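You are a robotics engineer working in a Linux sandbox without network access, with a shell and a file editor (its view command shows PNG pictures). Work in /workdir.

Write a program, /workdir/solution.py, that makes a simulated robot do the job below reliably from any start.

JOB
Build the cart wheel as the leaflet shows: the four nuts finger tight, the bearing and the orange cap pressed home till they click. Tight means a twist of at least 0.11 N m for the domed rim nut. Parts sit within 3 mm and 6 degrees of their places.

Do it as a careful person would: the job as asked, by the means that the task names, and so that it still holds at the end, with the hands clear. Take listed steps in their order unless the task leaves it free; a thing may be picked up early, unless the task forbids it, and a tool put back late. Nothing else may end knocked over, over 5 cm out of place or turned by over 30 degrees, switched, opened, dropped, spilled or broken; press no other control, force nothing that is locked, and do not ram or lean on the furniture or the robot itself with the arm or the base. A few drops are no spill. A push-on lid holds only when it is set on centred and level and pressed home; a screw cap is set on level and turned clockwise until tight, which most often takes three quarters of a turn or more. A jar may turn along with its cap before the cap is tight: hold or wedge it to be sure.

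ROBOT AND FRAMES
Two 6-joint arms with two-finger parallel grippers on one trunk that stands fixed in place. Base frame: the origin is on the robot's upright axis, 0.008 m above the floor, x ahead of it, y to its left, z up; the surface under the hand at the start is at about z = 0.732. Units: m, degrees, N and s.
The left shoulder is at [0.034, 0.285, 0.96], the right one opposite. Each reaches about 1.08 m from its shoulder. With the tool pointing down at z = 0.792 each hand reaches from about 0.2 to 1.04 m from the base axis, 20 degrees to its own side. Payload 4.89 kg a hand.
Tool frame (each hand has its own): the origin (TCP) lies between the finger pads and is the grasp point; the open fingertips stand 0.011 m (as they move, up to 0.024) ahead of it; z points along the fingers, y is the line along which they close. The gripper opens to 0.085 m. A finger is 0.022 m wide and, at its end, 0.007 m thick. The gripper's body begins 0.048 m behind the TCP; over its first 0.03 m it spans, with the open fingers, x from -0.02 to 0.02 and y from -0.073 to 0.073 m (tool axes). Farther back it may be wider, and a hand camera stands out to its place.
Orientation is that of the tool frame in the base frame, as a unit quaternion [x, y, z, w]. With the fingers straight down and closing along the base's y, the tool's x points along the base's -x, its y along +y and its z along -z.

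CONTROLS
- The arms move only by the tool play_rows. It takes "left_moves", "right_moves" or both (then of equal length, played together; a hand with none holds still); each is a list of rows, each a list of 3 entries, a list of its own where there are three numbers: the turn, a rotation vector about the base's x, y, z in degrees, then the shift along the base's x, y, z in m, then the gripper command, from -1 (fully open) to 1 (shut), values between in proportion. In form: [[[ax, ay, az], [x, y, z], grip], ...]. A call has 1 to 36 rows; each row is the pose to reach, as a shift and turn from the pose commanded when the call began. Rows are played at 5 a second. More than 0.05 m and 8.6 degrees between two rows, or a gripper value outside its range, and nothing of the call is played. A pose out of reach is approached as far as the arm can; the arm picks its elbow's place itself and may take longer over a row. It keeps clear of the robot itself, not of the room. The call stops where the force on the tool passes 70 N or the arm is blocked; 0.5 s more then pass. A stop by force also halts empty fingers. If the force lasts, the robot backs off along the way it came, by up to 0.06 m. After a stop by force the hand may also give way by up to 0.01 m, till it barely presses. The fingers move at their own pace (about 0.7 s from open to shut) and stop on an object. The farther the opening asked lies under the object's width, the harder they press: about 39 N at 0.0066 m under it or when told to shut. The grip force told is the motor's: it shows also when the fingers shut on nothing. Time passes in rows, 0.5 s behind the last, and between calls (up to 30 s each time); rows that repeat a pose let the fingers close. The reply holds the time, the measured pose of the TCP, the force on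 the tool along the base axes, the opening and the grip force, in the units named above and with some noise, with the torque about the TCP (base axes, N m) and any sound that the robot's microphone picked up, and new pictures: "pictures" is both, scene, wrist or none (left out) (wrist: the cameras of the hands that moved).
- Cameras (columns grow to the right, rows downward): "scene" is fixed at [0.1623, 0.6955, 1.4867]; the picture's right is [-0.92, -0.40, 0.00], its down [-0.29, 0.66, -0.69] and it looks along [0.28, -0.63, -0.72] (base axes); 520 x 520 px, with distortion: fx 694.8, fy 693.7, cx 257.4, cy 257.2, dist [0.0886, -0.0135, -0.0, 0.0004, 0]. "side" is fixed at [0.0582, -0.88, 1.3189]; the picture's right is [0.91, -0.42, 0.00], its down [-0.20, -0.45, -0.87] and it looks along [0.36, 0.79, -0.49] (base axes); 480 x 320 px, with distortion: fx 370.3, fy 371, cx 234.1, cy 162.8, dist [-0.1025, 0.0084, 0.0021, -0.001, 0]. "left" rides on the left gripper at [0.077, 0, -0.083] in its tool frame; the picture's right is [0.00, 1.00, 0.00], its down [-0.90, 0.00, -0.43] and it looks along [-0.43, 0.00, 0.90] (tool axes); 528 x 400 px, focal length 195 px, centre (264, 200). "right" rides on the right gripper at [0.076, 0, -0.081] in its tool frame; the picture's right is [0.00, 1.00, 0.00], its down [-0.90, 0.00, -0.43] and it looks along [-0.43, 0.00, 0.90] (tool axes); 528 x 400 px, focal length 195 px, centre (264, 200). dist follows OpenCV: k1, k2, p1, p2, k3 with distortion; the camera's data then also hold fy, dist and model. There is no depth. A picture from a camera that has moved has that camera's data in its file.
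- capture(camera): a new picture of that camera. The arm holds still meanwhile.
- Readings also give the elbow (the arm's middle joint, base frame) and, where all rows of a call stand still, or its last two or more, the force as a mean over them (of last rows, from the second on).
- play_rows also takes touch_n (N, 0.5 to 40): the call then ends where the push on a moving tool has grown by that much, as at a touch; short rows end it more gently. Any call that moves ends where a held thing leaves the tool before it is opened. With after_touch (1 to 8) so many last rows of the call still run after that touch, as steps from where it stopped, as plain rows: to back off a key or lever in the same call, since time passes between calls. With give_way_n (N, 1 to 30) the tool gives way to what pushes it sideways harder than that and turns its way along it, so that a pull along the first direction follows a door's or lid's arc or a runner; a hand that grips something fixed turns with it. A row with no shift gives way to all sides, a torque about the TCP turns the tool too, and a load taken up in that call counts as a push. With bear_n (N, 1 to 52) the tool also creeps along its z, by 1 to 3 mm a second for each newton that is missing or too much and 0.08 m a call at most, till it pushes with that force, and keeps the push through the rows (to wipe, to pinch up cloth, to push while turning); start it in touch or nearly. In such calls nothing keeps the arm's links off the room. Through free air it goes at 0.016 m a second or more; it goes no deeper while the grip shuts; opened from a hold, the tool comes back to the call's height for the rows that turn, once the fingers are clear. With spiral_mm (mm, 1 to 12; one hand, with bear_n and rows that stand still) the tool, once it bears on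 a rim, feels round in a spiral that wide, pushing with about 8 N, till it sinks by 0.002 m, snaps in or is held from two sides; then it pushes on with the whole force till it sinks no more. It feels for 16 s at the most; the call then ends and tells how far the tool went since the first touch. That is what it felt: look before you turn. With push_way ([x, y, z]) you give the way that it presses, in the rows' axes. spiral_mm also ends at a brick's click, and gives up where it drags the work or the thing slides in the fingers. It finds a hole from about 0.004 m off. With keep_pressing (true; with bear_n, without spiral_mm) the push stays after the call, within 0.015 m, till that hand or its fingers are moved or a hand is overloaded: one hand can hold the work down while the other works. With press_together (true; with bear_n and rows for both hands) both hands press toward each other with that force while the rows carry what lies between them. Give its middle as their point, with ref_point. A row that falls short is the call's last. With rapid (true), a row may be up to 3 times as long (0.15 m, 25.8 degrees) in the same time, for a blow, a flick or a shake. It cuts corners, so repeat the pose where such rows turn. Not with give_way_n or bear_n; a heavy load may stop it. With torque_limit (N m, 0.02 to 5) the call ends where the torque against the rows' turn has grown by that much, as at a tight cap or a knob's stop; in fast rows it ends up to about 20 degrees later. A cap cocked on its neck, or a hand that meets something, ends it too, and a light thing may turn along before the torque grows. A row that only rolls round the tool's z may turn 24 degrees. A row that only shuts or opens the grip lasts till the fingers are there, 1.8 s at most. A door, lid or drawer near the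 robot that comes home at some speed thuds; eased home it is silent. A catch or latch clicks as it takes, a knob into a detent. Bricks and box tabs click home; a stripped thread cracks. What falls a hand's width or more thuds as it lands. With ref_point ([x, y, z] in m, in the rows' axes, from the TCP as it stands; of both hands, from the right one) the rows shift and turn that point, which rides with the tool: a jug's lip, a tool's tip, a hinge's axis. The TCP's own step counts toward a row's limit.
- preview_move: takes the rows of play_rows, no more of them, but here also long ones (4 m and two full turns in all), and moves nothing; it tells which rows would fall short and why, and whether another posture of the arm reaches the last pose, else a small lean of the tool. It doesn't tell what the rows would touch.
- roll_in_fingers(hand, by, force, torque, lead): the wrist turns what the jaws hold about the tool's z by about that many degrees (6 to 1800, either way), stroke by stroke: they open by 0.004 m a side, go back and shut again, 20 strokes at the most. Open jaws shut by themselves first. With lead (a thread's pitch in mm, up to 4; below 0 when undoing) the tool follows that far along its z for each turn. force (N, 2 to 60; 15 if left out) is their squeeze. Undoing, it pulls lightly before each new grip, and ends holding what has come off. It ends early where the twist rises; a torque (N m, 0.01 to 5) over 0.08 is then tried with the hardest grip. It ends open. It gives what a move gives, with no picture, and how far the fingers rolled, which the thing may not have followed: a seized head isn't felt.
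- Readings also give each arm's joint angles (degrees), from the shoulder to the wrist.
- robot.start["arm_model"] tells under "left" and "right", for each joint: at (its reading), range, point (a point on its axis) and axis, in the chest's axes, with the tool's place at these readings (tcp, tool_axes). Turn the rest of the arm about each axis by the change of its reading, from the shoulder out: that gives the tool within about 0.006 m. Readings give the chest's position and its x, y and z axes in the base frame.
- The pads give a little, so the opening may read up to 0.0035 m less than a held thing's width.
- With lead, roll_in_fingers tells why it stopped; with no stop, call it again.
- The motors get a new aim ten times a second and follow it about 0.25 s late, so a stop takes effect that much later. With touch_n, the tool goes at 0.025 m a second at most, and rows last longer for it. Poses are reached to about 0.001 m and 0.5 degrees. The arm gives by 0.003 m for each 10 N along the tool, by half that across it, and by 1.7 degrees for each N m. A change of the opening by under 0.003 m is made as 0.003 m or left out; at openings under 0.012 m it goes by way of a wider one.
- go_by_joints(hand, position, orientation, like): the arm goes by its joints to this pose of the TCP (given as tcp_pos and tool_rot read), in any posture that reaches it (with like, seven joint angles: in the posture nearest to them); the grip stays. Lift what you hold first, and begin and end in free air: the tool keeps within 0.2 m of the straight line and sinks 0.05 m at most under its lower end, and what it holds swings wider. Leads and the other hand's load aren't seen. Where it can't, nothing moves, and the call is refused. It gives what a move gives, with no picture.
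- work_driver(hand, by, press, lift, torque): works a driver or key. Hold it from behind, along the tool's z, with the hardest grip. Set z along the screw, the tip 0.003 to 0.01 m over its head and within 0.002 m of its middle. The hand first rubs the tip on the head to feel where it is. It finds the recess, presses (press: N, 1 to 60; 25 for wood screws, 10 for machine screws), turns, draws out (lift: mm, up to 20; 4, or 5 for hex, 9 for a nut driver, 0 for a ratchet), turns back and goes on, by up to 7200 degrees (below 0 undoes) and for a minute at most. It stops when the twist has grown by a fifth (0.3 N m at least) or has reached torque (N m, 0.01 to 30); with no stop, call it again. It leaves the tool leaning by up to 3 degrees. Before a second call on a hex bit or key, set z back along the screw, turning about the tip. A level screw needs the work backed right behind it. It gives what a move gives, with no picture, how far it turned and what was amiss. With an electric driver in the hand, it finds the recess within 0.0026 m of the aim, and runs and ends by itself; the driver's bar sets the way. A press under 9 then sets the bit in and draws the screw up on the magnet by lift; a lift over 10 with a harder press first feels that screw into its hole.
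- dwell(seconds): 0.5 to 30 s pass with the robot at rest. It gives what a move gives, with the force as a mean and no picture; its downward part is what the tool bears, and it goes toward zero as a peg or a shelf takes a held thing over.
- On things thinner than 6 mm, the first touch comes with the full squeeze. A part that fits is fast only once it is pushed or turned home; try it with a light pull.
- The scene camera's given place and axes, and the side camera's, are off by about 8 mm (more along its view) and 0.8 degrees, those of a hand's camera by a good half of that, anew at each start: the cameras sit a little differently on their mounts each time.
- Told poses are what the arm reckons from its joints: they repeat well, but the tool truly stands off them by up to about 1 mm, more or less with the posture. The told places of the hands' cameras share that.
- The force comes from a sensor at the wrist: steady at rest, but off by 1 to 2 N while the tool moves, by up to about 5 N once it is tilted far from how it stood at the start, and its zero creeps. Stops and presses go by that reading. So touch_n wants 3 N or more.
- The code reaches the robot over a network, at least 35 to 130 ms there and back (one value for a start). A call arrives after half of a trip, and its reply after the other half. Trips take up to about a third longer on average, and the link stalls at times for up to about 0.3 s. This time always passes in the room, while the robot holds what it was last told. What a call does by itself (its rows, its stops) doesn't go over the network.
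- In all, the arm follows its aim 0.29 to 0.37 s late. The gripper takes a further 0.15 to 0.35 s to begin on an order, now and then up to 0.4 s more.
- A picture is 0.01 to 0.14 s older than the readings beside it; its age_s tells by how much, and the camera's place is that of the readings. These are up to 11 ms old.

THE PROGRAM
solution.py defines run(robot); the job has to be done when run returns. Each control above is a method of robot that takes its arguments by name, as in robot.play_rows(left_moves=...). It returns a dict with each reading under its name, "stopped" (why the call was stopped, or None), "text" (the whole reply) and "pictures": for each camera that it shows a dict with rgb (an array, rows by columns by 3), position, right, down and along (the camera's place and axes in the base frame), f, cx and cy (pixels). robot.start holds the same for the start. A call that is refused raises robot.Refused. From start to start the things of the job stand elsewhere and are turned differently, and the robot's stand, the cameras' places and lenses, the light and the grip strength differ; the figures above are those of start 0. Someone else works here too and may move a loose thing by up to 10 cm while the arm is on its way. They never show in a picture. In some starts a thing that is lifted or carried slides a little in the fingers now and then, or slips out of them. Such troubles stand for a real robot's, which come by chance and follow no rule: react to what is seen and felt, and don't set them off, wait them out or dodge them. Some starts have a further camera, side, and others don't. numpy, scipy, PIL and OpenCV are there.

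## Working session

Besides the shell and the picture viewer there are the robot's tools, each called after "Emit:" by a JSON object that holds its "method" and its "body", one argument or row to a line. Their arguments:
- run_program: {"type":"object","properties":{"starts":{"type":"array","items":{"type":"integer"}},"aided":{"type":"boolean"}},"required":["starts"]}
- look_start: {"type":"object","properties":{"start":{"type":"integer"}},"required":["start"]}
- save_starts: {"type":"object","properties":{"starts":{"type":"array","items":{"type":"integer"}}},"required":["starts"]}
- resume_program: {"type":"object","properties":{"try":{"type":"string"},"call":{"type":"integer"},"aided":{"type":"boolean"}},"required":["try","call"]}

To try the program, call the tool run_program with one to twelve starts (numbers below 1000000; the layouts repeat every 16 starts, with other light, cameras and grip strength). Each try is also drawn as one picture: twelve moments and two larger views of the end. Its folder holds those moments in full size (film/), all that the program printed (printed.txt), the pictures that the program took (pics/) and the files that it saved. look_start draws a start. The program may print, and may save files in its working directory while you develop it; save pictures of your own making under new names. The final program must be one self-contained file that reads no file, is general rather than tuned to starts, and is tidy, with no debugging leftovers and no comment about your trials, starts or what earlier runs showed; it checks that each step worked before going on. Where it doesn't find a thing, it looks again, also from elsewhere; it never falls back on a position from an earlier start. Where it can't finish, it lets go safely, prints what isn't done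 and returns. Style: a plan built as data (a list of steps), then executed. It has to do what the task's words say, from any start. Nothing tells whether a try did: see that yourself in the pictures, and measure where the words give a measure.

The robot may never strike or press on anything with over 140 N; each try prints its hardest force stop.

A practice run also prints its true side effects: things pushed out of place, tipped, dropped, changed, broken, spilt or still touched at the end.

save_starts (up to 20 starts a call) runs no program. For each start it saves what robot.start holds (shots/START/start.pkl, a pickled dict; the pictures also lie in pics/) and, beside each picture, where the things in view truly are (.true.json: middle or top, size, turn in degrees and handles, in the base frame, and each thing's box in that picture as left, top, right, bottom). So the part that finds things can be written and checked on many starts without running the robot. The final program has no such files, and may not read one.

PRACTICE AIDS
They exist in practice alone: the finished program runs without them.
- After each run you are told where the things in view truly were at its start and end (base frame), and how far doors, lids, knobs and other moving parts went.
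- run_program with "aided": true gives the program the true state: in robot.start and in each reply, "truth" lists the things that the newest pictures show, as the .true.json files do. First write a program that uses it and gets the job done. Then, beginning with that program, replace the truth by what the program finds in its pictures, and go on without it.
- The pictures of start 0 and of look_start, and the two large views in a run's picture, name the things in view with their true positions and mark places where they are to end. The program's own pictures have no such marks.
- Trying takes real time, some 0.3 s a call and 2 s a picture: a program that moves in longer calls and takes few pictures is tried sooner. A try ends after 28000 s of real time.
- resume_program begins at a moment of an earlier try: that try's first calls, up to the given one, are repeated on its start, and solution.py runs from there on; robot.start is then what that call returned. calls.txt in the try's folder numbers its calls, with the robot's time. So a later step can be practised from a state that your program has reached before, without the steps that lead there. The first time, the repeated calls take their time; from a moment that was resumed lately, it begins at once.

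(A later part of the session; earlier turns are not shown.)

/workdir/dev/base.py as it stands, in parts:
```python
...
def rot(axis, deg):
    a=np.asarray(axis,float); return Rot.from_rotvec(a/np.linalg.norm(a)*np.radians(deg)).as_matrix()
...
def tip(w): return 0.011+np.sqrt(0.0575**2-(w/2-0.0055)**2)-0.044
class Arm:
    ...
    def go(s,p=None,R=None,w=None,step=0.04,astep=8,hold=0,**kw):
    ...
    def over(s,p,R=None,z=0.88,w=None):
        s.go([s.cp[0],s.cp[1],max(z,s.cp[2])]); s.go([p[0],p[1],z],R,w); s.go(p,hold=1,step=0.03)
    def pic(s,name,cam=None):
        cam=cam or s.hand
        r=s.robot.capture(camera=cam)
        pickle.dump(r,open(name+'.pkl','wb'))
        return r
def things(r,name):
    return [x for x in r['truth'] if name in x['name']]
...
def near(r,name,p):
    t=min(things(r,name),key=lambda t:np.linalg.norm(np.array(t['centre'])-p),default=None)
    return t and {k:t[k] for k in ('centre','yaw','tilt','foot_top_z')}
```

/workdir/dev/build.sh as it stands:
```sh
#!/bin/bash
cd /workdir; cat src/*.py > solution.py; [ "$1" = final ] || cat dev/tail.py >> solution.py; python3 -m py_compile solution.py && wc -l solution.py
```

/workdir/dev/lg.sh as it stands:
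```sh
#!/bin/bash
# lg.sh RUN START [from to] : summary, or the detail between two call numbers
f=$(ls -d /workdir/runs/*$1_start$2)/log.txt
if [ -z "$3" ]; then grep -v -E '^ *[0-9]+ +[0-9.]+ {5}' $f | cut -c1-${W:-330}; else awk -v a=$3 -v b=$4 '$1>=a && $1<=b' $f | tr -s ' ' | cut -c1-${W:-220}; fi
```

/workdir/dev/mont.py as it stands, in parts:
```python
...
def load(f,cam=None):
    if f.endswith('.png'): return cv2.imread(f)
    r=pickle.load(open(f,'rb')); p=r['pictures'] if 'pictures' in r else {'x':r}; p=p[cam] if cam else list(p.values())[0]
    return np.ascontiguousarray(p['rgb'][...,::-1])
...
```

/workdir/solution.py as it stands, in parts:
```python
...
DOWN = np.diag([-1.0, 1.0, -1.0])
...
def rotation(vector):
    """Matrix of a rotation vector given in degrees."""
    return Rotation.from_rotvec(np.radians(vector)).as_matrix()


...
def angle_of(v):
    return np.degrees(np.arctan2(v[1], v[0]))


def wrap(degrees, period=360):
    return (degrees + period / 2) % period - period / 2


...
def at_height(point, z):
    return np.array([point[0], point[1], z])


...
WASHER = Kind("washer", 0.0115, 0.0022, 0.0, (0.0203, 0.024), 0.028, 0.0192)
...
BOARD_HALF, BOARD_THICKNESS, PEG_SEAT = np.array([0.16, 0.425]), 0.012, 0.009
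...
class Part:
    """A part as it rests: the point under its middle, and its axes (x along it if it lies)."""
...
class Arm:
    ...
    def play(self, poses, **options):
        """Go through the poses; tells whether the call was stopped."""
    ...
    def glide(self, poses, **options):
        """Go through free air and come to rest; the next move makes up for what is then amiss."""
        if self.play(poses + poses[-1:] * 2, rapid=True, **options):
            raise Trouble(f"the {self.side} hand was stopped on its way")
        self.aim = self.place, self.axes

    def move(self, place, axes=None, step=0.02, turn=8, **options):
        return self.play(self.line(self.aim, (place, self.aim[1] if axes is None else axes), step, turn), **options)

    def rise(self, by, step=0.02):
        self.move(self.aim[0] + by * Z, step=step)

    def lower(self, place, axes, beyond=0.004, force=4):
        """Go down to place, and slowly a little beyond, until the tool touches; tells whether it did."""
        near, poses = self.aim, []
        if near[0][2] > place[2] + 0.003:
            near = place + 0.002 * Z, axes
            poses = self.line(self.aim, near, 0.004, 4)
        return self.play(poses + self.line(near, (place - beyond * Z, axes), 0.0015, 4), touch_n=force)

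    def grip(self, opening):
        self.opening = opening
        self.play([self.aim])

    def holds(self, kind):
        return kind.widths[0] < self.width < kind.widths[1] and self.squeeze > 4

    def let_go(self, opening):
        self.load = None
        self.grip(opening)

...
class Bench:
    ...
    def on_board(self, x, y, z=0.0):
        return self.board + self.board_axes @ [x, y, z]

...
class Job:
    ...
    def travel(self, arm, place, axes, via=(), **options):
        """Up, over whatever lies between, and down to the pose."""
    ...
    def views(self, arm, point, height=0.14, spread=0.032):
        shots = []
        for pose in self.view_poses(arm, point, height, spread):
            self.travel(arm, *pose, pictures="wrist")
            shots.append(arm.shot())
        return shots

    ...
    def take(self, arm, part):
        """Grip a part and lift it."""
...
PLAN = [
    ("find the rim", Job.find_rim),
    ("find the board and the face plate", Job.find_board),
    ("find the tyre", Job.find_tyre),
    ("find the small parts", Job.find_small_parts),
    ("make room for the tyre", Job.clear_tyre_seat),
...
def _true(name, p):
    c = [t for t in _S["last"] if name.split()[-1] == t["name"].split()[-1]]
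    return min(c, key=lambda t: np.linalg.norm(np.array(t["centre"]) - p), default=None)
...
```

```bash
cd /workdir; cat runs/017_start0/printed.txt | cut -c1-400; grep -n "exp" runs/017_start0/log.txt | sed -n 6,32p | tr -s ' ' | cut -c1-170; sed -n 1,58p dev/base.py | cut -c1-200; tail -22 runs/009_start0/log.txt | cut -c1-200
```

```text
A:20.8/18- B:19.2/0- C:21.2/10- D:21.2/12- E:20.8/18- F:21.2/7- G:21.2/1- H:20.8/17- I:21.2/7- A:20.8/18- B:18.8/0- C:21.2/18- D:21.2/0- E:20.8/19- F:21.2/17- G:21.2/3- H:20.8/17- I:10.4/0-
The wheel is built.
37: 37 63.4 exp<attempt r 5 [114.6 -99.3 26.3] F [ 0. 0. -1.] Tz=0.0 w=18.8/0 
38: 38 64.7 glide<exp r 3 [113.2 -96.4 30.3] F [ 1. -1. 0.] Tz=-0.01 w=27.6/0 
39: 39 66.6 lower<exp r 7 [113.4 -96.2 23.5] F [ 0. -0. 0.] Tz=0.01 w=27.6/0 the force on the tool changed by as much as was 
41: 41 69.4 grip<exp r 1 [113.1 -95.7 25.5] F [-0. -0. -0.] Tz=0.01 w=19.2/0 the held thing left the tool; the commanded pose 
43: 43 72.4 exp<attempt r 5 [113.1 -95.8 31.5] F [ 0. 0. -0.] Tz=-0.02 w=19.2/0 
44: 44 73.8 glide<exp r 3 [113.6 -96.9 30.3] F [ 1. -0. 0.] Tz=-0.01 w=28.4/0 
45: 45 75.7 lower<exp r 7 [113.5 -95.8 23.3] F [1. 0. 1.] Tz=0.0 w=28.4/0 the force on the tool changed by as much as was 
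47: 47 78.2 grip<exp r 1 [113.6 -95.4 23.7] F [-6. -2. 21.] Tz=-0.02 w=21.2/10 
49: 49 81.7 exp<attempt r 5 [113.1 -95.8 27.6] F [0. 0. 0.] Tz=-0.02 w=19.2/0 
50: 50 83.1 glide<exp r 3 [112.3 -94. 29.8] F [-0. 0. -0.] Tz=-0.02 w=28.4/0 
51: 51 84.8 lower<exp r 6 [112. -95.1 23.4] F [0. 0. 1.] Tz=0.01 w=28.4/0 the force on the tool changed by as much as was 
53: 53 87.7 grip<exp r 1 [111.9 -94.9 23.8] F [-3. -0. 8.] Tz=0.01 w=21.2/12 
55: 55 91.9 exp<attempt r 5 [112. -94.7 28.2] F [-0. -0. -0.] Tz=0.0 w=20.0/0 
56: 56 93.2 glide<exp r 3 [112.1 -92.7 30. ] F [-0. 0. 0.] Tz=-0.01 w=28.0/0 
57: 57 95.3 lower<exp r 7 [112.5 -93.3 23.5] F [ 1. -0. 1.] Tz=0.03 w=28.0/0 the force on the tool changed by as much as was 
59: 59 97.6 grip<exp r 1 [112.6 -93.1 23.9] F [-0. -1. 11.] Tz=0.0 w=20.8/18 
61: 61 100.5 exp<attempt r 5 [112.3 -93.5 26.6] F [ 1. 0. -0.] Tz=0.0 w=16.4/0 
62: 62 101.9 glide<exp r 3 [111.2 -90.8 29.8] F [ 0. 0. -1.] Tz=-0.03 w=24.4/0 
63: 63 103.5 lower<exp r 6 [111.9 -92. 23.7] F [ 1. -0. 1.] Tz=-0.02 w=24.4/0 the force on the tool changed by as much as was 
65: 65 106.2 grip<exp r 1 [112. -92.1 23.9] F [-1. -1. 8.] Tz=0.01 w=21.2/7 
67: 67 109.7 exp<attempt r 5 [111.5 -91.8 28.7] F [ 1. -0. 0.] Tz=-0.01 w=18.4/0 
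68: 68 111.0 glide<exp r 3 [111.5 -91.1 30. ] F [ 1. 0. -0.] Tz=-0.01 w=27.6/0 
69: 69 112.8 lower<exp r 6 [110.9 -91. 23.5] F [0. 0. 1.] Tz=0.02 w=27.6/0 the force on the tool changed by as much as was 
70: 70 114.1 grip<exp r 1 [110.9 -91.1 23.9] F [ 1. -0. 2.] Tz=-0.01 w=21.2/1 
72: 72 117.2 exp<attempt r 5 [110.5 -91.3 28.5] F [-0. 0. -0.] Tz=0.0 w=21.2/1 
73: 73 118.5 glide<exp r 3 [110.3 -91.2 30.2] F [-0. -0. -0.] Tz=-0.01 w=28.0/0 
74: 74 120.4 lower<exp r 7 [111. -91.1 23.4] F [0. 0. 0.] Tz=0.01 w=28.0/0 the force on the tool changed by as much as was 
import pickle, time
import numpy as np, cv2
from scipy.spatial.transform import Rotation as Rot
np.set_printoptions(precision=4, suppress=True, linewidth=160)
DOWN = np.array([[-1.,0,0],[0,1,0],[0,0,-1]])
def rot(axis, deg):
    a=np.asarray(axis,float); return Rot.from_rotvec(a/np.linalg.norm(a)*np.radians(deg)).as_matrix()
X,Y,Z=np.eye(3)
def grip_of(w): return float(np.clip(1-2*w/0.085,-1,1))
def wrap(a,p=360): return (a+p/2)%p-p/2
def tip(w): return 0.011+np.sqrt(0.0575**2-(w/2-0.0055)**2)-0.044
class Arm:
    def __init__(s, robot, hand):
        s.robot=robot; s.hand=hand; s.read(robot.start); s.cp=s.p.copy(); s.cR=s.R.copy()
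        s.g=grip_of(s.w) if s.gf<5 else 1.0
        s.base=np.array([0.06,0.42 if hand=='left' else -0.42,0.96])
    def read(s,r):
        h=s.hand; s.r=r
        s.p=np.array(r[h+'_tcp_pos']); s.R=Rot.from_quat(r[h+'_tool_rot']).as_matrix()
        s.F=np.array(r[h+'_wrist_force']); s.T=np.array(r[h+'_wrist_torque']); s.w=r[h+'_grip_width']; s.gf=r[h+'_grasp_force']; s.q=r[h+'_joint angles']
        return r
    def az(s,p,R):
        d=(p-0.242*R[:,2]-s.base)[:2]; return np.degrees(np.arctan2(d[1],d[0])+np.sign(s.base[1])*np.arcsin(0.134/np.linalg.norm(d)))
    def split(s,p,R):
        ax=np.cross(-Z,R[:,2]); n=np.linalg.norm(ax); v=ax/max(n,1e-9)*np.arctan2(n,-R[2,2])
        M=Rot.from_rotvec(-v).as_matrix()@R@DOWN; a=s.az(p,R)
        return v,a+wrap(np.degrees(np.arctan2(M[1,0],M[0,0]))-a)
    def rows(s,p,R,g,step=0.04,astep=8,hold=0):
        d=p-s.cp; v0,y0=s.split(s.cp,s.cR); v1,y1=s.split(p,R)
        n=max(1,int(np.ceil(max(np.linalg.norm(d)/step,(np.degrees(np.linalg.norm(v1-v0))+abs(y1-y0))/astep))))
        rows=[]
        for k in np.arange(1,n+1)/n:
            M=Rot.from_rotvec(v0+(v1-v0)*k).as_matrix()@rot(Z,y0+(y1-y0)*k)@DOWN
            rows.append([np.degrees(Rot.from_matrix(M@s.cR.T).as_rotvec()).tolist(),(d*k).tolist(),g])
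        return rows+[rows[-1]]*hold
    def sync(s): s.cp=s.p.copy(); s.cR=s.R.copy()
    def go(s,p=None,R=None,w=None,step=0.04,astep=8,hold=0,**kw):
        p=s.cp.copy() if p is None else np.array(p,float); R=s.cR if R is None else R
        if w is not None: s.g=grip_of(w)
        rows=s.rows(p,R,s.g,step,astep,hold)
        if len(rows)>36:
            s.go(s.cp+rows[29][1],Rot.from_rotvec(np.radians(rows[29][0])).as_matrix()@s.cR,None,step,astep,**kw)
            return s.r if s.r['stopped'] else s.go(p,R,None,step,astep,hold,**kw)
        r=s.read(s.robot.play_rows(**{s.hand+'_moves':rows},**kw))
        open('log.txt','a').write(f"{r['t']} {s.hand} n={len(rows)} d={(p-s.cp)*1000} err={((s.p-p)*1000).round(1)} dR={np.degrees(Rot.from_matrix(s.R@R.T).as_rotvec()).round(1)} F={s.F} w={s.w} {kw} 
        if r['stopped'] or 'bear_n' in kw or 'give_way_n' in kw: s.sync()
        else: s.cp=p; s.cR=R
        if 'out of reach' in r['text']: brief(s,'REACH'); s.sync()
        return r
    def over(s,p,R=None,z=0.88,w=None):
        s.go([s.cp[0],s.cp[1],max(z,s.cp[2])]); s.go([p[0],p[1],z],R,w); s.go(p,hold=1,step=0.03)
    def pic(s,name,cam=None):
        cam=cam or s.hand
        r=s.robot.capture(camera=cam)
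        pickle.dump(r,open(name+'.pkl','wb'))
        return r
def things(r,name):
    return [x for x in r['truth'] if name in x['name']]
448.2 right n=11 d=[-0.1  0.2  5. ] err=[-0.3  0.   0.3] dR=[0. 0. 0.] F=[1.3 0.4 0. ] w=0.0212 {} None
451.1 right n=11 d=[0. 0. 5.] err=[-0.5 -0.1  0.1] dR=[0. 0. 0.] F=[ 0.7  0.6 -1.5] w=0.0212 {} None
453.2 right n=8 d=[ 0.      0.     -7.8139] err=[0.2 0.1 3.1] dR=[0. 0. 0.] F=[0.3 0.5 0.2] w=0.0212 {'touch_n': 3} stopped in row 7 (right hand): the force on the tool changed by as much as was asked
454.5 right n=1 d=[0. 0. 0.] err=[0. 0. 0.] dR=[0. 0. 0.] F=[ 0.5  0.3 -0.3] w=0.0276 {} None
455.6 right n=2 d=[-0.2    -0.1     3.8861] err=[-0.5 -0.1 -0.2] dR=[0. 0. 0.] F=[ 0.6  0.6 -1. ] w=0.0276 {} None
457.7 right n=8 d=[ 0.  0. -7.] err=[-0.3 -0.2  2.7] dR=[0. 0. 0.] F=[ 0.8 -0.3  0.4] w=0.0276 {'touch_n': 3} stopped in row 7 (right hand): the force on the tool changed by as much as was asked; the 
458.8 right n=2 d=[ 0.  0. -5.] err=[0.  0.2 5. ] dR=[-0.1  0.   0. ] F=[-1.7 -1.8 11.8] w=0.0276 {} None
460.6 right n=1 d=[0. 0. 0.] err=[0.1 0.5 5.4] dR=[0. 0. 0.] F=[-0.2 -0.6  8.3] w=0.0212 {} None
463.6 right n=11 d=[0.3 0.2 5. ] err=[-0.2 -0.1  0.4] dR=[0. 0. 0.] F=[1.  1.  0.5] w=0.0212 {} None
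466.5 right n=11 d=[0. 0. 5.] err=[-0.4 -0.1  0.1] dR=[0. 0. 0.] F=[ 0.5  0.5 -0.3] w=0.0212 {} None
468.7 right n=8 d=[ 0.      0.     -7.7139] err=[0.  0.2 3. ] dR=[0. 0. 0.] F=[0.8 0.7 0.7] w=0.0212 {'touch_n': 3} stopped in row 8 (right hand): the force on the tool changed by as much as was asked
470.0 right n=1 d=[0. 0. 0.] err=[0. 0. 0.] dR=[0. 0. 0.] F=[ 0.8  0.5 -0.4] w=0.0272 {} None
471.1 right n=2 d=[ 0.     -0.2     3.9861] err=[-0.1 -0.1  0.1] dR=[0. 0. 0.] F=[ 0.5 -0.2  0.2] w=0.0272 {} None
473.4 right n=8 d=[ 0.  0. -7.] err=[0.2 0.2 2.6] dR=[0. 0. 0.] F=[0.3 0.1 0.6] w=0.0272 {'touch_n': 3} stopped in row 8 (right hand): the force on the tool changed by as much as was asked; the comman
474.5 right n=2 d=[ 0.  0. -5.] err=[0.  0.1 5. ] dR=[0. 0. 0.] F=[-2.7 -1.4 12.1] w=0.0276 {} None
475.9 right n=1 d=[0. 0. 0.] err=[-0.1  0.2  5.4] dR=[0. 0. 0.] F=[-2.1 -0.2 10.2] w=0.0212 {} None
478.8 right n=11 d=[-0.2 -0.2  5. ] err=[-1.  -0.7  0.4] dR=[ 0.  -0.1  0. ] F=[ 0.5  0.7 -0.1] w=0.0212 {} None
481.7 right n=11 d=[0. 0. 5.] err=[-0.6 -0.5  0.5] dR=[ 0.1 -0.1  0. ] F=[ 0.9  0.5 -0.4] w=0.0212 {} None
483.8 right n=8 d=[ 0.      0.     -7.6139] err=[-0.3 -0.4  3.1] dR=[ 0.1 -0.1  0. ] F=[ 0.  -0.1  0.1] w=0.0212 {'touch_n': 3} stopped in row 8 (right hand): the force on the tool changed by as much 
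485.2 right n=1 d=[0. 0. 0.] err=[0. 0. 0.] dR=[0. 0. 0.] F=[ 0.4  0.  -0.5] w=0.0272 {} None
486.8 right n=1 d=[ 0.  0. 30.] err=[-0.1  0.  -0.3] dR=[0. 0. 0.] F=[ 0.  -0.2  0. ] w=0.0 {} None
489.0 right n=7 d=[ -56.7 -258.6    1.9] err=[-0.1  0.4  0.1] dR=[ 0.1 -0.1  0. ] F=[ 0.5  0.4 -0.3] w=0.0 {} None
```

```bash
cd /workdir; W=150 dev/lg.sh 017 0 24 37; W=150 dev/lg.sh 017 0 57 61; grep -n "" runs/009_start0/calls.txt | sed -n '1,3p;$p' | cut -c1-250
```

```text
 24 41.3 glide<settle_at r 3 [-128.5 -80.3 49.4] F [0. 0. 0.] Tz=0.01 w=28.0/0 
 25 43.4 lower<take r 7 [-128.1 -80.2 27.5] F [0. 0. 0.] Tz=0.02 w=28.0/0 
 26 44.6 grip<take r 1 [-128. -80.2 27.5] F [0. 0. 0.] Tz=0.01 w=21.2/18 
 27 45.9 move<rise r 3 [-128.3 -80.4 35.7] F [ 1. 0. -1.] Tz=-0.02 w=21.2/18 held[ 0.1 0.2 -0.2] tilt=0 
 28 49.2 glide<travel r 13 [ 115.4 -100.4 35.3] F [-0. 0. 0.] Tz=0.01 w=21.2/18 held[ 0.4 0.1 -0.6] tilt=0 
 29 51.6 lower<exp r 8 [115.4 -99.5 23.9] F [0. 0. 1.] Tz=0.0 w=21.2/8 held[0.2 0.2 0. ] tilt=0 the force on the tool changed by as much as was 
 30 53.4 grip<let_go r 1 [115.4 -99.5 24. ] F [0. 0. 0.] Tz=0.01 w=27.6/0 
 31 54.3 move<rise r 1 [115.2 -99.8 31.8] F [-0. 0. -0.] Tz=-0.02 w=27.6/0 
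 32 55.7 glide<exp r 3 [115.1 -99.7 30. ] F [ 0. 0. -0.] Tz=0.0 w=27.6/0 
 33 57.3 lower<exp r 6 [114.4 -99.1 23.7] F [-1. 0. 0.] Tz=0.0 w=27.6/0 the force on the tool changed by as much as was 
 34 58.3 move<rise r 1 [114.3 -99. 23.5] F [-3. -1. 7.] Tz=0.02 w=28.0/1 
 35 60.5 grip<exp r 1 [114.3 -98.5 24. ] F [-4. 0. 7.] Tz=0.02 w=20.8/18 
 36 61.6 move<rise r 5 [114.5 -99.4 26.2] F [ 0. 0. -0.] Tz=0.0 w=18.8/1 the held thing left the tool; the commanded pose 
 37 63.4 exp<attempt r 5 [114.6 -99.3 26.3] F [ 0. 0. -1.] Tz=0.0 w=18.8/0 
 57 95.3 lower<exp r 7 [112.5 -93.3 23.5] F [ 1. -0. 1.] Tz=0.03 w=28.0/0 the force on the tool changed by as much as was 
 58 96.2 move<rise r 1 [112.5 -93.3 23.4] F [-1. -1. 8.] Tz=0.01 w=28.0/0 
 59 97.6 grip<exp r 1 [112.6 -93.1 23.9] F [-0. -1. 11.] Tz=0.0 w=20.8/18 
 60 98.8 move<rise r 5 [112.4 -93.5 26.4] F [ 0. 0. -0.] Tz=0.0 w=14.8/1 the held thing left the tool; the commanded pose 
 61 100.5 exp<attempt r 5 [112.3 -93.5 26.6] F [ 1. 0. -0.] Tz=0.0 w=16.4/0 
1:1 2.5 s play_rows
2:2 3.5 s play_rows
3:3 7.6 s play_rows
292:292 489.0 s capture
```

```bash
cd /workdir; cat > dev/exp2.py <<'EOF'

def exp(self):
    arm, bench = self.right, self.bench
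    def truth(p): return np.array(_true("washer", p)["centre"])
    for y, want, spot in ((-0.081, 0, (0.115, -0.1)), (-0.019, 30, (0.125, -0.04)), (0.043, 90, (0.125, 0.03))):
      self.views(arm, bench.on_board(-0.128, y), 0.2, 0)
      ax = bench.board_axes @ rotation(22.5 * Z)
      c = truth(bench.on_board(-0.128, y)); part = Part(WASHER, at_height(c, bench.board[2] + PEG_SEAT), ax); bench.loose.append(part)
      self.take(arm, part)
      axes = rotation(want * Z) @ DOWN
      spot = bench.on_board(*spot)
      self.travel(arm, spot + 0.036 * Z, axes); arm.lower(spot + 0.024 * Z, axes); arm.let_go(0.028); arm.rise(0.008)
      out = []
      for k in "ABCDEA":
        c = truth(arm.place); yaw = _true("washer", c)["yaw"]
        R = rotation(wrap(yaw + 22.5 - angle_of(axes[:, 0]), 45) * Z) @ axes
        p = at_height(c, bench.board[2] + 0.024); arm.opening = 0.027
        arm.glide([(p + 0.006 * Z, R)]); arm.lower(p, R); p = arm.place
        arm.move(p - 0.004 * Z, R)
        arm.grip(0.0195); a = f"{arm.width*1e3:.1f}/{arm.squeeze:.0f}"
        if k == "A": arm.move(p, R, step=0.0005); arm.rise(0.005, step=0.001)
        if k == "B": arm.play([arm.aim] * 12); arm.rise(0.009, step=0.002)
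        if k == "C": arm.rise(0.009, step=0.0005)
        if k == "D": arm.rise(0.009, step=0.002)
        if k == "E": arm.move(p, R); arm.rise(0.005, step=0.001)
        arm.play([arm.aim] * 5); ok = arm.holds(WASHER)
        out.append(f"{k}:{a}{'+' if ok else '-'}")
        if ok: arm.lower(p, R); arm.grip(0.028); arm.rise(0.006)
      print(want, " ".join(out))
      arm.rise(0.03)
Job.exp = exp
PLAN[2:] = [("exp", Job.exp)]
TRIES = 1
EOF
dev/build.sh; cat dev/exp2.py >> solution.py
```

```text
1301 solution.py
```

Emit:
{"method": "run_program", "body": {
  "starts": [0],
  "aided": true
}}

```text
start 0: the program ran to its end; ended at 296 s after 178 calls; force stops 0; side effects: none; picture: runs/018_start0/film.png
truly, at the start (base frame, m): flat-free tyre middle [0.442, 0.24, 0.77], turned 180.0 degrees; rim face plate middle [0.493, -0.259, 0.751], turned -68.0 degrees; bearing spacer tube middle [0.558, -0.4, 0.765], turned -3.0 degrees; rim washer middle [0.292, 0.085, 0.754], turned -88.0 degrees; rim washer middle [0.294, 0.023, 0.754], turned -88.0 degrees; rim washer middle [0.296, -0.039, 0.754], turned -88.0 degrees; rim washer middle [0.298, -0.101, 0.754], turned -88.0 degrees; wheel bearing middle [0.565, -0.452, 0.744], turned -81.0 degrees; hub dust cap middle [0.384, -0.435, 0.75], turned 38.0 degrees; domed rim nut middle [0.253, -0.152, 0.739], turned -94.0 degrees; domed rim nut middle [0.301, -0.39, 0.751], turned 109.0 degrees; domed rim nut middle [0.327, -0.178, 0.751], turned 1.0 degrees; domed rim nut middle [0.34, -0.358, 0.751], turned -19.0 degrees; cart wheel leaflet middle [0.771, -0.018, 0.865], turned -94.0 degrees; wheel rim middle [0.423, -0.016, 0.782], turned -88.0 degrees; cart wheel kit board middle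 [0.423, -0.016, 0.748], turned -88.0 degrees
truly, at the end (base frame, m): flat-free tyre middle [0.442, 0.24, 0.77], turned 180.0 degrees; rim face plate middle [0.493, -0.258, 0.751], turned -68.0 degrees; bearing spacer tube middle [0.558, -0.399, 0.765], turned -3.0 degrees; rim washer middle [0.292, 0.085, 0.754], turned -88.0 degrees; rim washer middle [0.537, 0.019, 0.745], turned -23.0 degrees; rim washer middle [0.544, -0.041, 0.745], turned -82.0 degrees; rim washer middle [0.541, -0.096, 0.745], turned -111.0 degrees; wheel bearing middle [0.565, -0.453, 0.744], turned -81.0 degrees; hub dust cap middle [0.384, -0.435, 0.75], turned 38.0 degrees; domed rim nut middle [0.253, -0.152, 0.739], turned -94.0 degrees; domed rim nut middle [0.301, -0.39, 0.751], turned 109.0 degrees; domed rim nut middle [0.328, -0.178, 0.751], turned 1.0 degrees; domed rim nut middle [0.34, -0.358, 0.751], turned -19.0 degrees; wheel rim middle [0.423, -0.016, 0.782], turned -88.0 degrees; cart wheel kit board middle [0.423, -0.016, 0.748], turned -88.0 degrees; cart wheel leaflet middle [0.771, -0.018, 0.865], turned -94.0 degrees
0 A:21.2/7- B:20.8/18- C:21.2/16- D:20.8/19- E:21.2/4- A:19.2/0-
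30 A:19.6/0- B:21.2/18- C:21.2/18- D:20.8/18- E:21.2/4- A:21.2/18-
90 A:20.8/18- B:20.8/36- C:19.2/1- D:20.0/1- E:19.2/0- A:19.2/0-
The wheel is built.
```

```bash
cd /workdir; python3 -c "
import pickle
for k in 'ab':
    r=pickle.load(open(f'runs/009_start0/{k}.pkl','rb'))
    print([(t['centre'],t['yaw']) for t in r['truth'] if 'washer' in t['name']], r['right_tcp_pos'], r['right_tool_rot'], r['t'])
"; sed -n '1,3p' runs/009_start0/log.txt | cut -c1-200;  sed -n '52,68p' runs/009_start0/log.txt | cut -c1-150; W=150 dev/lg.sh 018 0 32 38
```

```text
270.0 right n=3 d=[  0.   0. 100.] err=[0.  0.2 0.1] dR=[0. 0. 0.] F=[ 0.7 -0.9 -0.4] w=0.036 {} None
271.0 right n=1 d=[0. 0. 0.] err=[0.1 0.3 0.1] dR=[-0.1 -0.   0. ] F=[ 0.8 -0.7 -0.3] w=0.036 {} None
272.3 right n=3 d=[  -4.9 -119.5   -5.7] err=[-0.2  0.   0.5] dR=[ 0.  -0.3  0. ] F=[ 0.6 -0.5 -0.1] w=0.0268 {} None
349.9 right n=11 d=[0. 0. 5.] err=[-0.1  0.1 -0.2] dR=[ 0.1 -0.1  0. ] F=[ 0.2  0.5 -0.7] w=0.0212 {} None
351.9 right n=8 d=[ 0.      0.     -7.8139] err=[0.  0.3 2.9] dR=[ 0.1 -0.1  0. ] F=[0.6 0.1 0.6] w=0.0212 {'touch_n': 3} stopped in row 7 (right hand
353.2 right n=1 d=[0. 0. 0.] err=[0.  0.  0.1] dR=[0. 0. 0.] F=[0.7 0.5 0.2] w=0.0268 {} None
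354.4 right n=2 d=[ 0.     -0.3     4.0861] err=[ 0.2 -0.7  0.2] dR=[0. 0. 0.] F=[ 0.4 -0.4 -0.6] w=0.0268 {} None
356.5 right n=8 d=[ 0.  0. -7.] err=[0.  0.2 2.8] dR=[-0.1  0.  -0. ] F=[0.4 0.6 0.9] w=0.0268 {'touch_n': 3} stopped in row 8 (right hand): the force
357.6 right n=2 d=[ 0.   0.  -0.7] err=[0.  0.  0.7] dR=[0. 0. 0.] F=[-0.1  0.9  2.8] w=0.0268 {} None
359.2 right n=1 d=[0. 0. 0.] err=[0.  0.1 1. ] dR=[ 0.   0.1 -0. ] F=[0.  0.4 3.2] w=0.0208 {} None
360.3 right n=2 d=[ 0.  -0.2  0.7] err=[ 0.4 -0.8  0.3] dR=[ 0.   0.1 -0. ] F=[0.3 0.4 0.2] w=0.0208 {} None
363.2 right n=11 d=[0. 0. 5.] err=[ 0.4 -0.6 -0.2] dR=[ 0.   0.1 -0. ] F=[ 0.  -0.8 -0.3] w=0.0208 {} None
365.4 right n=8 d=[ 0.      0.     -7.8139] err=[ 0.1 -0.7  3.2] dR=[ 0.   0.1 -0. ] F=[ 0.5  0.4 -0.3] w=0.0208 {'touch_n': 3} stopped in row 8 (righ
367.2 right n=1 d=[0. 0. 0.] err=[0.1 0.  0. ] dR=[0. 0. 0.] F=[ 0.1  0.1 -0.4] w=0.0272 {} None
368.3 right n=2 d=[-0.1     0.7     3.7861] err=[0.  0.1 0. ] dR=[0. 0. 0.] F=[ 0.5  0.2 -0.1] w=0.0272 {} None
370.3 right n=8 d=[ 0.  0. -7.] err=[0.1 0.2 2.7] dR=[0. 0. 0.] F=[0.4 0.5 0.3] w=0.0272 {'touch_n': 3} stopped in row 7 (right hand): the force on th
371.4 right n=2 d=[ 0.  0. -2.] err=[0.  0.  1.9] dR=[0. 0. 0.] F=[-0.7  0.3  4.7] w=0.0272 {} None
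372.8 right n=1 d=[0. 0. 0.] err=[-0.1  0.1  2.2] dR=[ 0.   0.1 -0. ] F=[-2.6 -0.8  8.3] w=0.0212 {} None
374.5 right n=5 d=[-0.1 -0.2  2. ] err=[-0.1  0.3  0.3] dR=[ 0.   0.1 -0. ] F=[0.4 0.2 0.5] w=0.0212 {} None
377.4 right n=11 d=[0. 0. 5.] err=[0.2 0.3 0.4] dR=[0. 0. 0.] F=[ 0.3  0.3 -0.4] w=0.0212 {} None
 32 55.3 glide<exp r 3 [ 115.5 -100.9 30.1] F [0. 0. 0.] Tz=0.0 w=27.6/0 
 33 57.4 lower<exp r 7 [ 114.9 -100.1 23.4] F [ 0. -0. -0.] Tz=0.02 w=27.6/0 the force on the tool changed by as much as was 
 34 58.3 move<exp r 1 [114.9 -99.9 23.4] F [-2. -1. 10.] Tz=0.02 w=28.0/0 
 35 60.5 grip<exp r 1 [ 115.1 -100.2 23.8] F [-3. -2. 10.] Tz=0.01 w=21.2/7 
 36 63.0 move<exp r 9 [ 115.1 -100.2 23.8] F [-1. -1. 2.] Tz=0.0 w=21.2/8 
 37 64.3 move<rise r 6 [114.5 -99.5 26.3] F [ 0. 0. -0.] Tz=0.0 w=19.2/0 the held thing left the tool; the commanded pose 
 38 66.0 exp<attempt r 5 [114.5 -99.5 26.8] F [ 1. -0. -0.] Tz=-0.01 w=19.2/0 Traceback (most recent call last):
  File "<string>", line 5, in <module>
    print([(t['centre'],t['yaw']) for t in r['truth'] if 'washer' in t['name']], r['right_tcp_pos'], r['right_tool_rot'], r['t'])
                                                                                 ~^^^^^^^^^^^^^^^^^
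KeyError: 'right_tcp_pos'
```

```bash
cd /workdir; python3 -c "
import pickle
for k in 'ab':
    r=pickle.load(open(f'runs/009_start0/{k}.pkl','rb'))
    print([(t['centre'],t['yaw']) for t in r['truth'] if 'washer' in t['name']])
"; sed -n '150,175p' runs/009_start0/calls.txt | tr '\n' ';'
```

```text
[([0.551, -0.111, 0.745], -87.0), ([0.55, -0.051, 0.745], -87.0), ([0.548, 0.009, 0.745], -87.0), ([0.545, 0.068, 0.745], -87.0)]
[([0.551, -0.111, 0.745], -87.0), ([0.55, -0.051, 0.745], -67.0), ([0.548, 0.009, 0.745], -87.0), ([0.545, 0.068, 0.745], -87.0)]
150 251.2 s play_rows;151 252.1 s play_rows;152 253.8 s play_rows;153 255.4 s play_rows;154 256.7 s play_rows;155 259.0 s play_rows;156 260.0 s play_rows;157 262.3 s play_rows;158 264.0 s play_rows;159 266.2 s play_rows;160 267.7 s play_rows;161 268.7 s play_rows;162 270.0 s play_rows;163 270.1 s capture;164 271.0 s play_rows;165 272.3 s play_rows;166 274.1 s play_rows;167 275.2 s play_rows;168 277.4 s play_rows;169 278.6 s play_rows;170 279.9 s play_rows;171 281.0 s play_rows;172 283.9 s play_rows;173 285.3 s play_rows;174 286.4 s play_rows;175 288.4 s play_rows;
```

```bash
cd /workdir; cp dev/base.py solution.py; cat >> solution.py <<'EOF'
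def run(robot):
    A=Arm(robot,'right'); zb=0.7438
    t=things(A.pic('a','scene'),'washer')[-1]
    R=rot(Z,t['yaw']+90+22.5)@DOWN
    p=np.array(t['centre']); p[2]=zb+0.004+tip(0.023)
    A.over(p+[0,0,0.02],R,w=0.028,z=zb+0.13); A.go(p,step=0.004); A.go(w=0.0192); A.go(p+[0,0,0.02],step=0.004)
    p=np.array([0.55,-0.051,zb+tip(0.023)])
    A.over(p+[0,0,0.01],DOWN,z=zb+0.13); A.go(p-[0,0,0.003],step=0.001,touch_n=3); A.go(w=0.028)
    for rep in range(2):
      for press,sq in ((0.002,0.020),(0.005,0.019),(0.005,0.0208)):
        A.go(p+[0,0,0.004],w=0.027,hold=1); A.go(p-[0,0,0.003],step=0.001,touch_n=3); z=A.p[2]
        A.go(A.cp-[0,0,press],hold=1); s=f'press {press} sq {sq} z {(z-p[2])*1000:.1f} Fz {A.F[2]} dz {(A.p[2]-p[2])*1000:.1f} w {A.w}'
        A.go(w=sq); s+=f' | flat {A.w} {A.gf} F {A.F} dz {(A.p[2]-p[2])*1000:.1f}'
        A.go([p[0],p[1],z],step=0.0005); s+=f' ease {A.w} {A.gf} dz {(A.p[2]-p[2])*1000:.1f}'
        A.go(A.cp+[0,0,0.005],step=0.001,hold=5); s+=f' up {A.w} {A.gf}'
        if A.gf>1: A.go(p-[0,0,0.003],step=0.001,touch_n=3)
        A.go(w=0.027)
        print(s)
      A.go(p+[0,0,0.05],rapid=True,hold=1)
EOF
```

```text
(no output)
```

Emit:
{"method": "run_program", "body": {
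  "starts": [0],
  "aided": true
}}

```text
start 0: the program ran to its end; ended at 103 s after 56 calls; force stops 0; side effects: none; picture: runs/019_start0/film.png
truly, at the start (base frame, m): flat-free tyre middle [0.442, 0.24, 0.77], turned 180.0 degrees; rim face plate middle [0.493, -0.259, 0.751], turned -68.0 degrees; bearing spacer tube middle [0.558, -0.4, 0.765], turned -3.0 degrees; rim washer middle [0.292, 0.085, 0.754], turned -88.0 degrees; rim washer middle [0.294, 0.023, 0.754], turned -88.0 degrees; rim washer middle [0.296, -0.039, 0.754], turned -88.0 degrees; rim washer middle [0.298, -0.101, 0.754], turned -88.0 degrees; wheel bearing middle [0.565, -0.452, 0.744], turned -81.0 degrees; hub dust cap middle [0.384, -0.435, 0.75], turned 38.0 degrees; domed rim nut middle [0.253, -0.152, 0.739], turned -94.0 degrees; domed rim nut middle [0.301, -0.39, 0.751], turned 109.0 degrees; domed rim nut middle [0.327, -0.178, 0.751], turned 1.0 degrees; domed rim nut middle [0.34, -0.358, 0.751], turned -19.0 degrees; cart wheel leaflet middle [0.771, -0.018, 0.865], turned -94.0 degrees; wheel rim middle [0.423, -0.016, 0.782], turned -88.0 degrees; cart wheel kit board middle [0.423, -0.016, 0.748], turned -88.0 degrees
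truly, at the end (base frame, m): flat-free tyre middle [0.442, 0.24, 0.77], turned 180.0 degrees; rim face plate middle [0.493, -0.259, 0.751], turned -68.0 degrees; bearing spacer tube middle [0.558, -0.399, 0.765], turned -3.0 degrees; rim washer middle [0.292, 0.085, 0.754], turned -88.0 degrees; rim washer middle [0.294, 0.023, 0.754], turned -88.0 degrees; rim washer middle [0.296, -0.039, 0.754], turned -88.0 degrees; rim washer middle [0.55, -0.049, 0.745], turned -112.0 degrees; wheel bearing middle [0.565, -0.452, 0.744], turned -81.0 degrees; hub dust cap middle [0.384, -0.435, 0.75], turned 38.0 degrees; domed rim nut middle [0.253, -0.152, 0.739], turned -94.0 degrees; domed rim nut middle [0.301, -0.39, 0.751], turned 109.0 degrees; domed rim nut middle [0.327, -0.178, 0.751], turned 1.0 degrees; domed rim nut middle [0.34, -0.358, 0.751], turned -19.0 degrees; wheel rim middle [0.423, -0.016, 0.782], turned -88.0 degrees; cart wheel kit board middle [0.423, -0.016, 0.748], turned -88.0 degrees; cart wheel leaflet middle [0.771, -0.018, 0.865], turned -94.0 degrees
press 0.002 sq 0.02 z -0.3 Fz 4.1 dz -0.4 w 0.0284 | flat 0.0208 7.0 F [-1.5 -0.2  5.9] dz 0.1 ease 0.0208 7.0 dz 0.1 up 0.0184 0.0
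press 0.005 sq 0.019 z -0.2 Fz 12.2 dz -0.2 w 0.0276 | flat 0.0212 9.1 F [-2.5 -2.  11.7] dz 0.2 ease 0.0196 0.0 dz 2.1 up 0.0196 0.0
press 0.005 sq 0.0208 z -0.4 Fz 11.8 dz -0.4 w 0.0276 | flat 0.0212 9.8 F [-3.4  0.1 12.3] dz 0.1 ease 0.0184 2.8 dz 2.0 up 0.0208 0.0
press 0.002 sq 0.02 z -0.2 Fz 5.2 dz -0.3 w 0.0268 | flat 0.0208 12.4 F [-1.2  0.5  6.2] dz 0.3 ease 0.02 0.0 dz 1.7 up 0.02 0.0
press 0.005 sq 0.019 z -0.2 Fz 12.0 dz -0.3 w 0.0272 | flat 0.0212 7.7 F [-2.8 -1.7 12.7] dz 0.0 ease 0.0188 0.1 dz 2.0 up 0.0188 0.1
press 0.005 sq 0.0208 z -0.1 Fz 12.4 dz -0.2 w 0.0268 | flat 0.0212 12.6 F [-2.7 -2.2 12.6] dz 0.1 ease 0.0208 0.0 dz 1.5 up 0.0208 0.2
```

```bash
cd /workdir; cp dev/base.py solution.py; cat >> solution.py <<'EOF'
def run(robot):
    A=Arm(robot,'right'); zb=0.7438
    t=things(A.pic('a','scene'),'washer')[-1]
    R=rot(Z,t['yaw']+90+22.5)@DOWN
    p=np.array(t['centre']); p[2]=zb+0.004+tip(0.023)
    A.over(p+[0,0,0.02],R,w=0.028,z=zb+0.13); A.go(p,step=0.004)
    s=''
    for sq in (0.024,0.023,0.0225,0.022,0.0215,0.021,0.0205):
        A.go(w=0.029); A.go(w=sq); A.go(p+[0,0,0.003],step=0.001,hold=3); s+=f" {sq*1e3:.1f}:{A.w*1e3:.1f}/{A.gf}{'+' if near(A.r,'washer',p)['centre'][2]>0.7555 else '-'}"; A.go(p,step=0.002)
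    print('peg',s); A.go(w=0.029)
    A.go(w=0.0192); A.go(p+[0,0,0.02],step=0.004)
    p=np.array([0.55,-0.051,zb+tip(0.023)])
    A.over(p+[0,0,0.01],DOWN,z=zb+0.13); A.go(p-[0,0,0.003],step=0.001,touch_n=3); A.go(w=0.028); A.go(p+[0,0,0.005])
    for off,lean,dx in ((22.5,0,0),(0,0,0),(22.5,0,0.008),(22.5,4,0.009),(22.5,45,0.011),(67.5,0,0)):
      s=''
      for sq in np.array((0.022,0.0213,0.0206,0.020,0.019))+(0.0016 if off==0 else 0):
        t=near(A.r,'washer',p); R=rot(Z,wrap(t['yaw']+off,90))@DOWN@rot(Y,-lean)
        p=np.array(t['centre']); p[2]=zb; p=p-R@[dx,0,tip(0.028)]
        A.go(p+[0,0,0.005],R,w=0.028,hold=1); A.go(p-[0,0,0.003],step=0.001,touch_n=3); z=A.p[2]
        A.go(A.cp-[0,0,0.003],hold=1)
        A.go(w=sq); s+=f" {sq*1e3:.1f}:{A.w*1e3:.1f}/{A.gf:.0f}"
        A.go(A.cp+[0,0,0.008],step=0.001,hold=8); ok=near(A.r,'washer',p)['centre'][2]>0.7465; s+='+' if ok else '-'
        if ok: A.go(p-[0,0,0.003],step=0.001,touch_n=3)
        A.go(w=0.028); A.go(p+[0,0,0.012])
      print(off,lean,dx,s)
EOF
```

```text
(no output)
```

Emit:
{"method": "run_program", "body": {
  "starts": [0],
  "aided": true
}}

```text
start 0: the program ran to its end; ended at 435 s after 258 calls; force stops 1, the hardest at 117 N; side effects: none; picture: runs/020_start0/film.png
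truly, at the start (base frame, m): flat-free tyre middle [0.442, 0.24, 0.77], turned 180.0 degrees; rim face plate middle [0.493, -0.259, 0.751], turned -68.0 degrees; bearing spacer tube middle [0.558, -0.4, 0.765], turned -3.0 degrees; rim washer middle [0.292, 0.085, 0.754], turned -88.0 degrees; rim washer middle [0.294, 0.023, 0.754], turned -88.0 degrees; rim washer middle [0.296, -0.039, 0.754], turned -88.0 degrees; rim washer middle [0.298, -0.101, 0.754], turned -88.0 degrees; wheel bearing middle [0.565, -0.452, 0.744], turned -81.0 degrees; hub dust cap middle [0.384, -0.435, 0.75], turned 38.0 degrees; domed rim nut middle [0.253, -0.152, 0.739], turned -94.0 degrees; domed rim nut middle [0.301, -0.39, 0.751], turned 109.0 degrees; domed rim nut middle [0.327, -0.178, 0.751], turned 1.0 degrees; domed rim nut middle [0.34, -0.358, 0.751], turned -19.0 degrees; cart wheel leaflet middle [0.771, -0.018, 0.865], turned -94.0 degrees; wheel rim middle [0.423, -0.016, 0.782], turned -88.0 degrees; cart wheel kit board middle [0.423, -0.016, 0.748], turned -88.0 degrees
truly, at the end (base frame, m): flat-free tyre middle [0.45, 0.221, 0.77], turned -180.0 degrees; rim face plate middle [0.502, -0.277, 0.751], turned -68.0 degrees; bearing spacer tube middle [0.567, -0.418, 0.765], turned -3.0 degrees; rim washer middle [0.3, 0.066, 0.754], turned -88.0 degrees; rim washer middle [0.302, 0.004, 0.754], turned -88.0 degrees; rim washer middle [0.305, -0.058, 0.754], turned -88.0 degrees; rim washer middle [0.557, -0.036, 0.745], turned -114.0 degrees; wheel bearing middle [0.574, -0.472, 0.744], turned -85.0 degrees; hub dust cap middle [0.394, -0.454, 0.75], turned 38.0 degrees; domed rim nut middle [0.253, -0.152, 0.739], turned -94.0 degrees; domed rim nut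 middle [0.311, -0.409, 0.751], turned 109.0 degrees; domed rim nut middle [0.337, -0.197, 0.751], turned 2.0 degrees; domed rim nut middle [0.35, -0.377, 0.751], turned -19.0 degrees; wheel rim middle [0.432, -0.035, 0.782], turned -88.0 degrees; cart wheel kit board middle [0.432, -0.035, 0.748], turned -88.0 degrees; cart wheel leaflet middle [0.771, -0.018, 0.865], turned -94.0 degrees
peg  24.0:24.4/0.0- 23.0:23.2/0.0- 22.5:22.4/0.0- 22.0:22.4/0.1- 21.5:21.2/0.1- 21.0:21.2/0.1- 20.5:21.2/2.7+
22.5 0 0  22.0:21.2/4+ 21.3:21.2/10- 20.6:21.2/8- 20.0:18.4/31- 19.0:18.0/0-
0 0 0  23.6:22.8/0+ 22.9:22.8/3+ 22.2:22.8/0+ 21.6:22.8/15- 20.6:22.8/7-
22.5 0 0.008  22.0:21.2/3- 21.3:21.2/1- 20.6:21.2/9- 20.0:20.4/0- 19.0:20.8/17-
22.5 4 0.009  22.0:23.2/0- 21.3:20.8/6- 20.6:21.2/2- 20.0:20.8/2- 19.0:19.6/0-
22.5 45 0.011  22.0:22.4/0- 21.3:21.2/0- 20.6:20.4/0- 20.0:20.4/0- 19.0:19.2/0-
67.5 0 0  22.0:22.8/2- 21.3:20.8/8- 20.6:21.2/2+ 20.0:21.2/2+ 19.0:16.0/1-
```

```bash
cd /workdir; grep -n -B2 -A2 "passed\|70 N" runs/020_start0/log.txt | cut -c1-260 | head; grep -c . runs/020_start0/log.txt; grep -h -B1 -A1 "passed\|70 N" runs/017*/log.txt | tr -s ' ' | cut -c1-200 | head
```

```text
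184-311.5 right n=1 d=[0. 0. 0.] err=[-0.1  0.1  0.1] dR=[0. 0. 0.] F=[-0.1 -0.1 -0.3] w=0.0284 {} None
185-312.4 right n=1 d=[ 0.9106 -0.7914  9.6379] err=[-0.3 -0.  -0.3] dR=[ 0.1 -0.   0. ] F=[ 0.1  0.  -0.1] w=0.0284 {} None
186:314.2 right n=7 d=[-16.4067   8.4296  -6.7823] err=[ 5.4 -2.3  7.5] dR=[-0.1 15.   0.1] F=[ 0.8 -1.4  2.3] w=0.0284 {} stopped in row 7 (right hand): the force on the tool passed its limit at 117 N (the readings are from after the stop); the commanded pose
187-315.4 right n=17 d=[ -5.3961   2.3382 -15.5444] err=[ 5.3 -1.8 15.5] dR=[ 0.2 -0.3  0.2] F=[ 0.4 -1.   1.7] w=0.0284 {'touch_n': 3} stopped in row 3 (right hand): the force on the tool changed by as much as was asked; the commanded pose now lies on the row
188-316.6 right n=2 d=[ 0.  0. -3.] err=[-0.9 -0.1  1.5] dR=[-0.1  0.4 -0. ] F=[-0.1 -0.4  5.1] w=0.0284 {} None
257
 134 211.1 move<rise r 1 [100.5 -68.2 23.7] F [-4. -2. 18.] Tz=0.27 w=24.4/0 
 135 212.6 grip<exp r 1 [100.6 -68.1 25.8] F [-2. -2. 6.] Tz=0.02 w=10.4/0 the force on the tool passed its limit at 70 N ( 
 136 214.7 move<rise r 7 [100.7 -68. 36.5] F [ 1. 1. -0.] Tz=-0.01 w=20.8/0 
```

```bash
cd /workdir; cat > dev/exp2.py <<'EOF'

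def exp(self):
    arm, bench = self.right, self.bench
    def truth(p): return np.array(_true("washer", p)["centre"])
    y = -0.081
    self.views(arm, bench.on_board(-0.128, y), 0.2, 0)
    ax = bench.board_axes @ rotation(22.5 * Z)
    c = truth(bench.on_board(-0.128, y)); part = Part(WASHER, at_height(c, bench.board[2] + PEG_SEAT), ax); bench.loose.append(part)
    self.take(arm, part)
    axes = DOWN
    spot = bench.on_board(0.125, -0.04)
    self.travel(arm, spot + 0.036 * Z, axes); arm.lower(spot + 0.024 * Z, axes); arm.let_go(0.028); arm.rise(0.008)
    for off, press, under in itertools.product((22.5, 0), (1.5, 3.5), (-0.8, -0.2, 0.4)):
      out = []
      for k in range(5):
        c = truth(arm.place); yaw = _true("washer", c)["yaw"]
        R = rotation(wrap(yaw + off, 45) * Z) @ axes
        p = at_height(c, bench.board[2] + 0.024); arm.opening = 0.0275
        arm.glide([(p + 0.006 * Z, R)]); arm.lower(p, R); p = arm.place
        arm.move(p - press / 1000 * Z, R)
        arm.grip((21.2 if off else 22.8) / 1000 - under / 1000); a = f"{arm.width*1e3:.1f}/{arm.squeeze:.0f}"
        arm.rise(0.006 + press / 1000, step=0.001); a += f">{arm.width*1e3:.1f}/{arm.squeeze:.0f}"; ok = truth(arm.place)[2] > bench.board[2] + 0.003
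        q = arm.place; arm.play([(q + d, R) for d in (0.01 * Z, 0.02 * Y + 0.01 * Z, 0.04 * Y + 0.01 * Z, 0.02 * Y + 0.01 * Z, 0.01 * Z) * 3]); ok2 = truth(arm.place)[2] > bench.board[2] + 0.003
        out.append(f"{a}{'-+'[int(ok)]}{'-+'[int(ok2)]}")
        if ok2: arm.lower(p, R); arm.grip(0.028); arm.rise(0.006)
      print(off, press, under, " ".join(out))
Job.exp = exp
PLAN[2:] = [("exp", Job.exp)]
TRIES = 1
EOF
dev/build.sh; cat dev/exp2.py >> solution.py
```

```text
1301 solution.py
```

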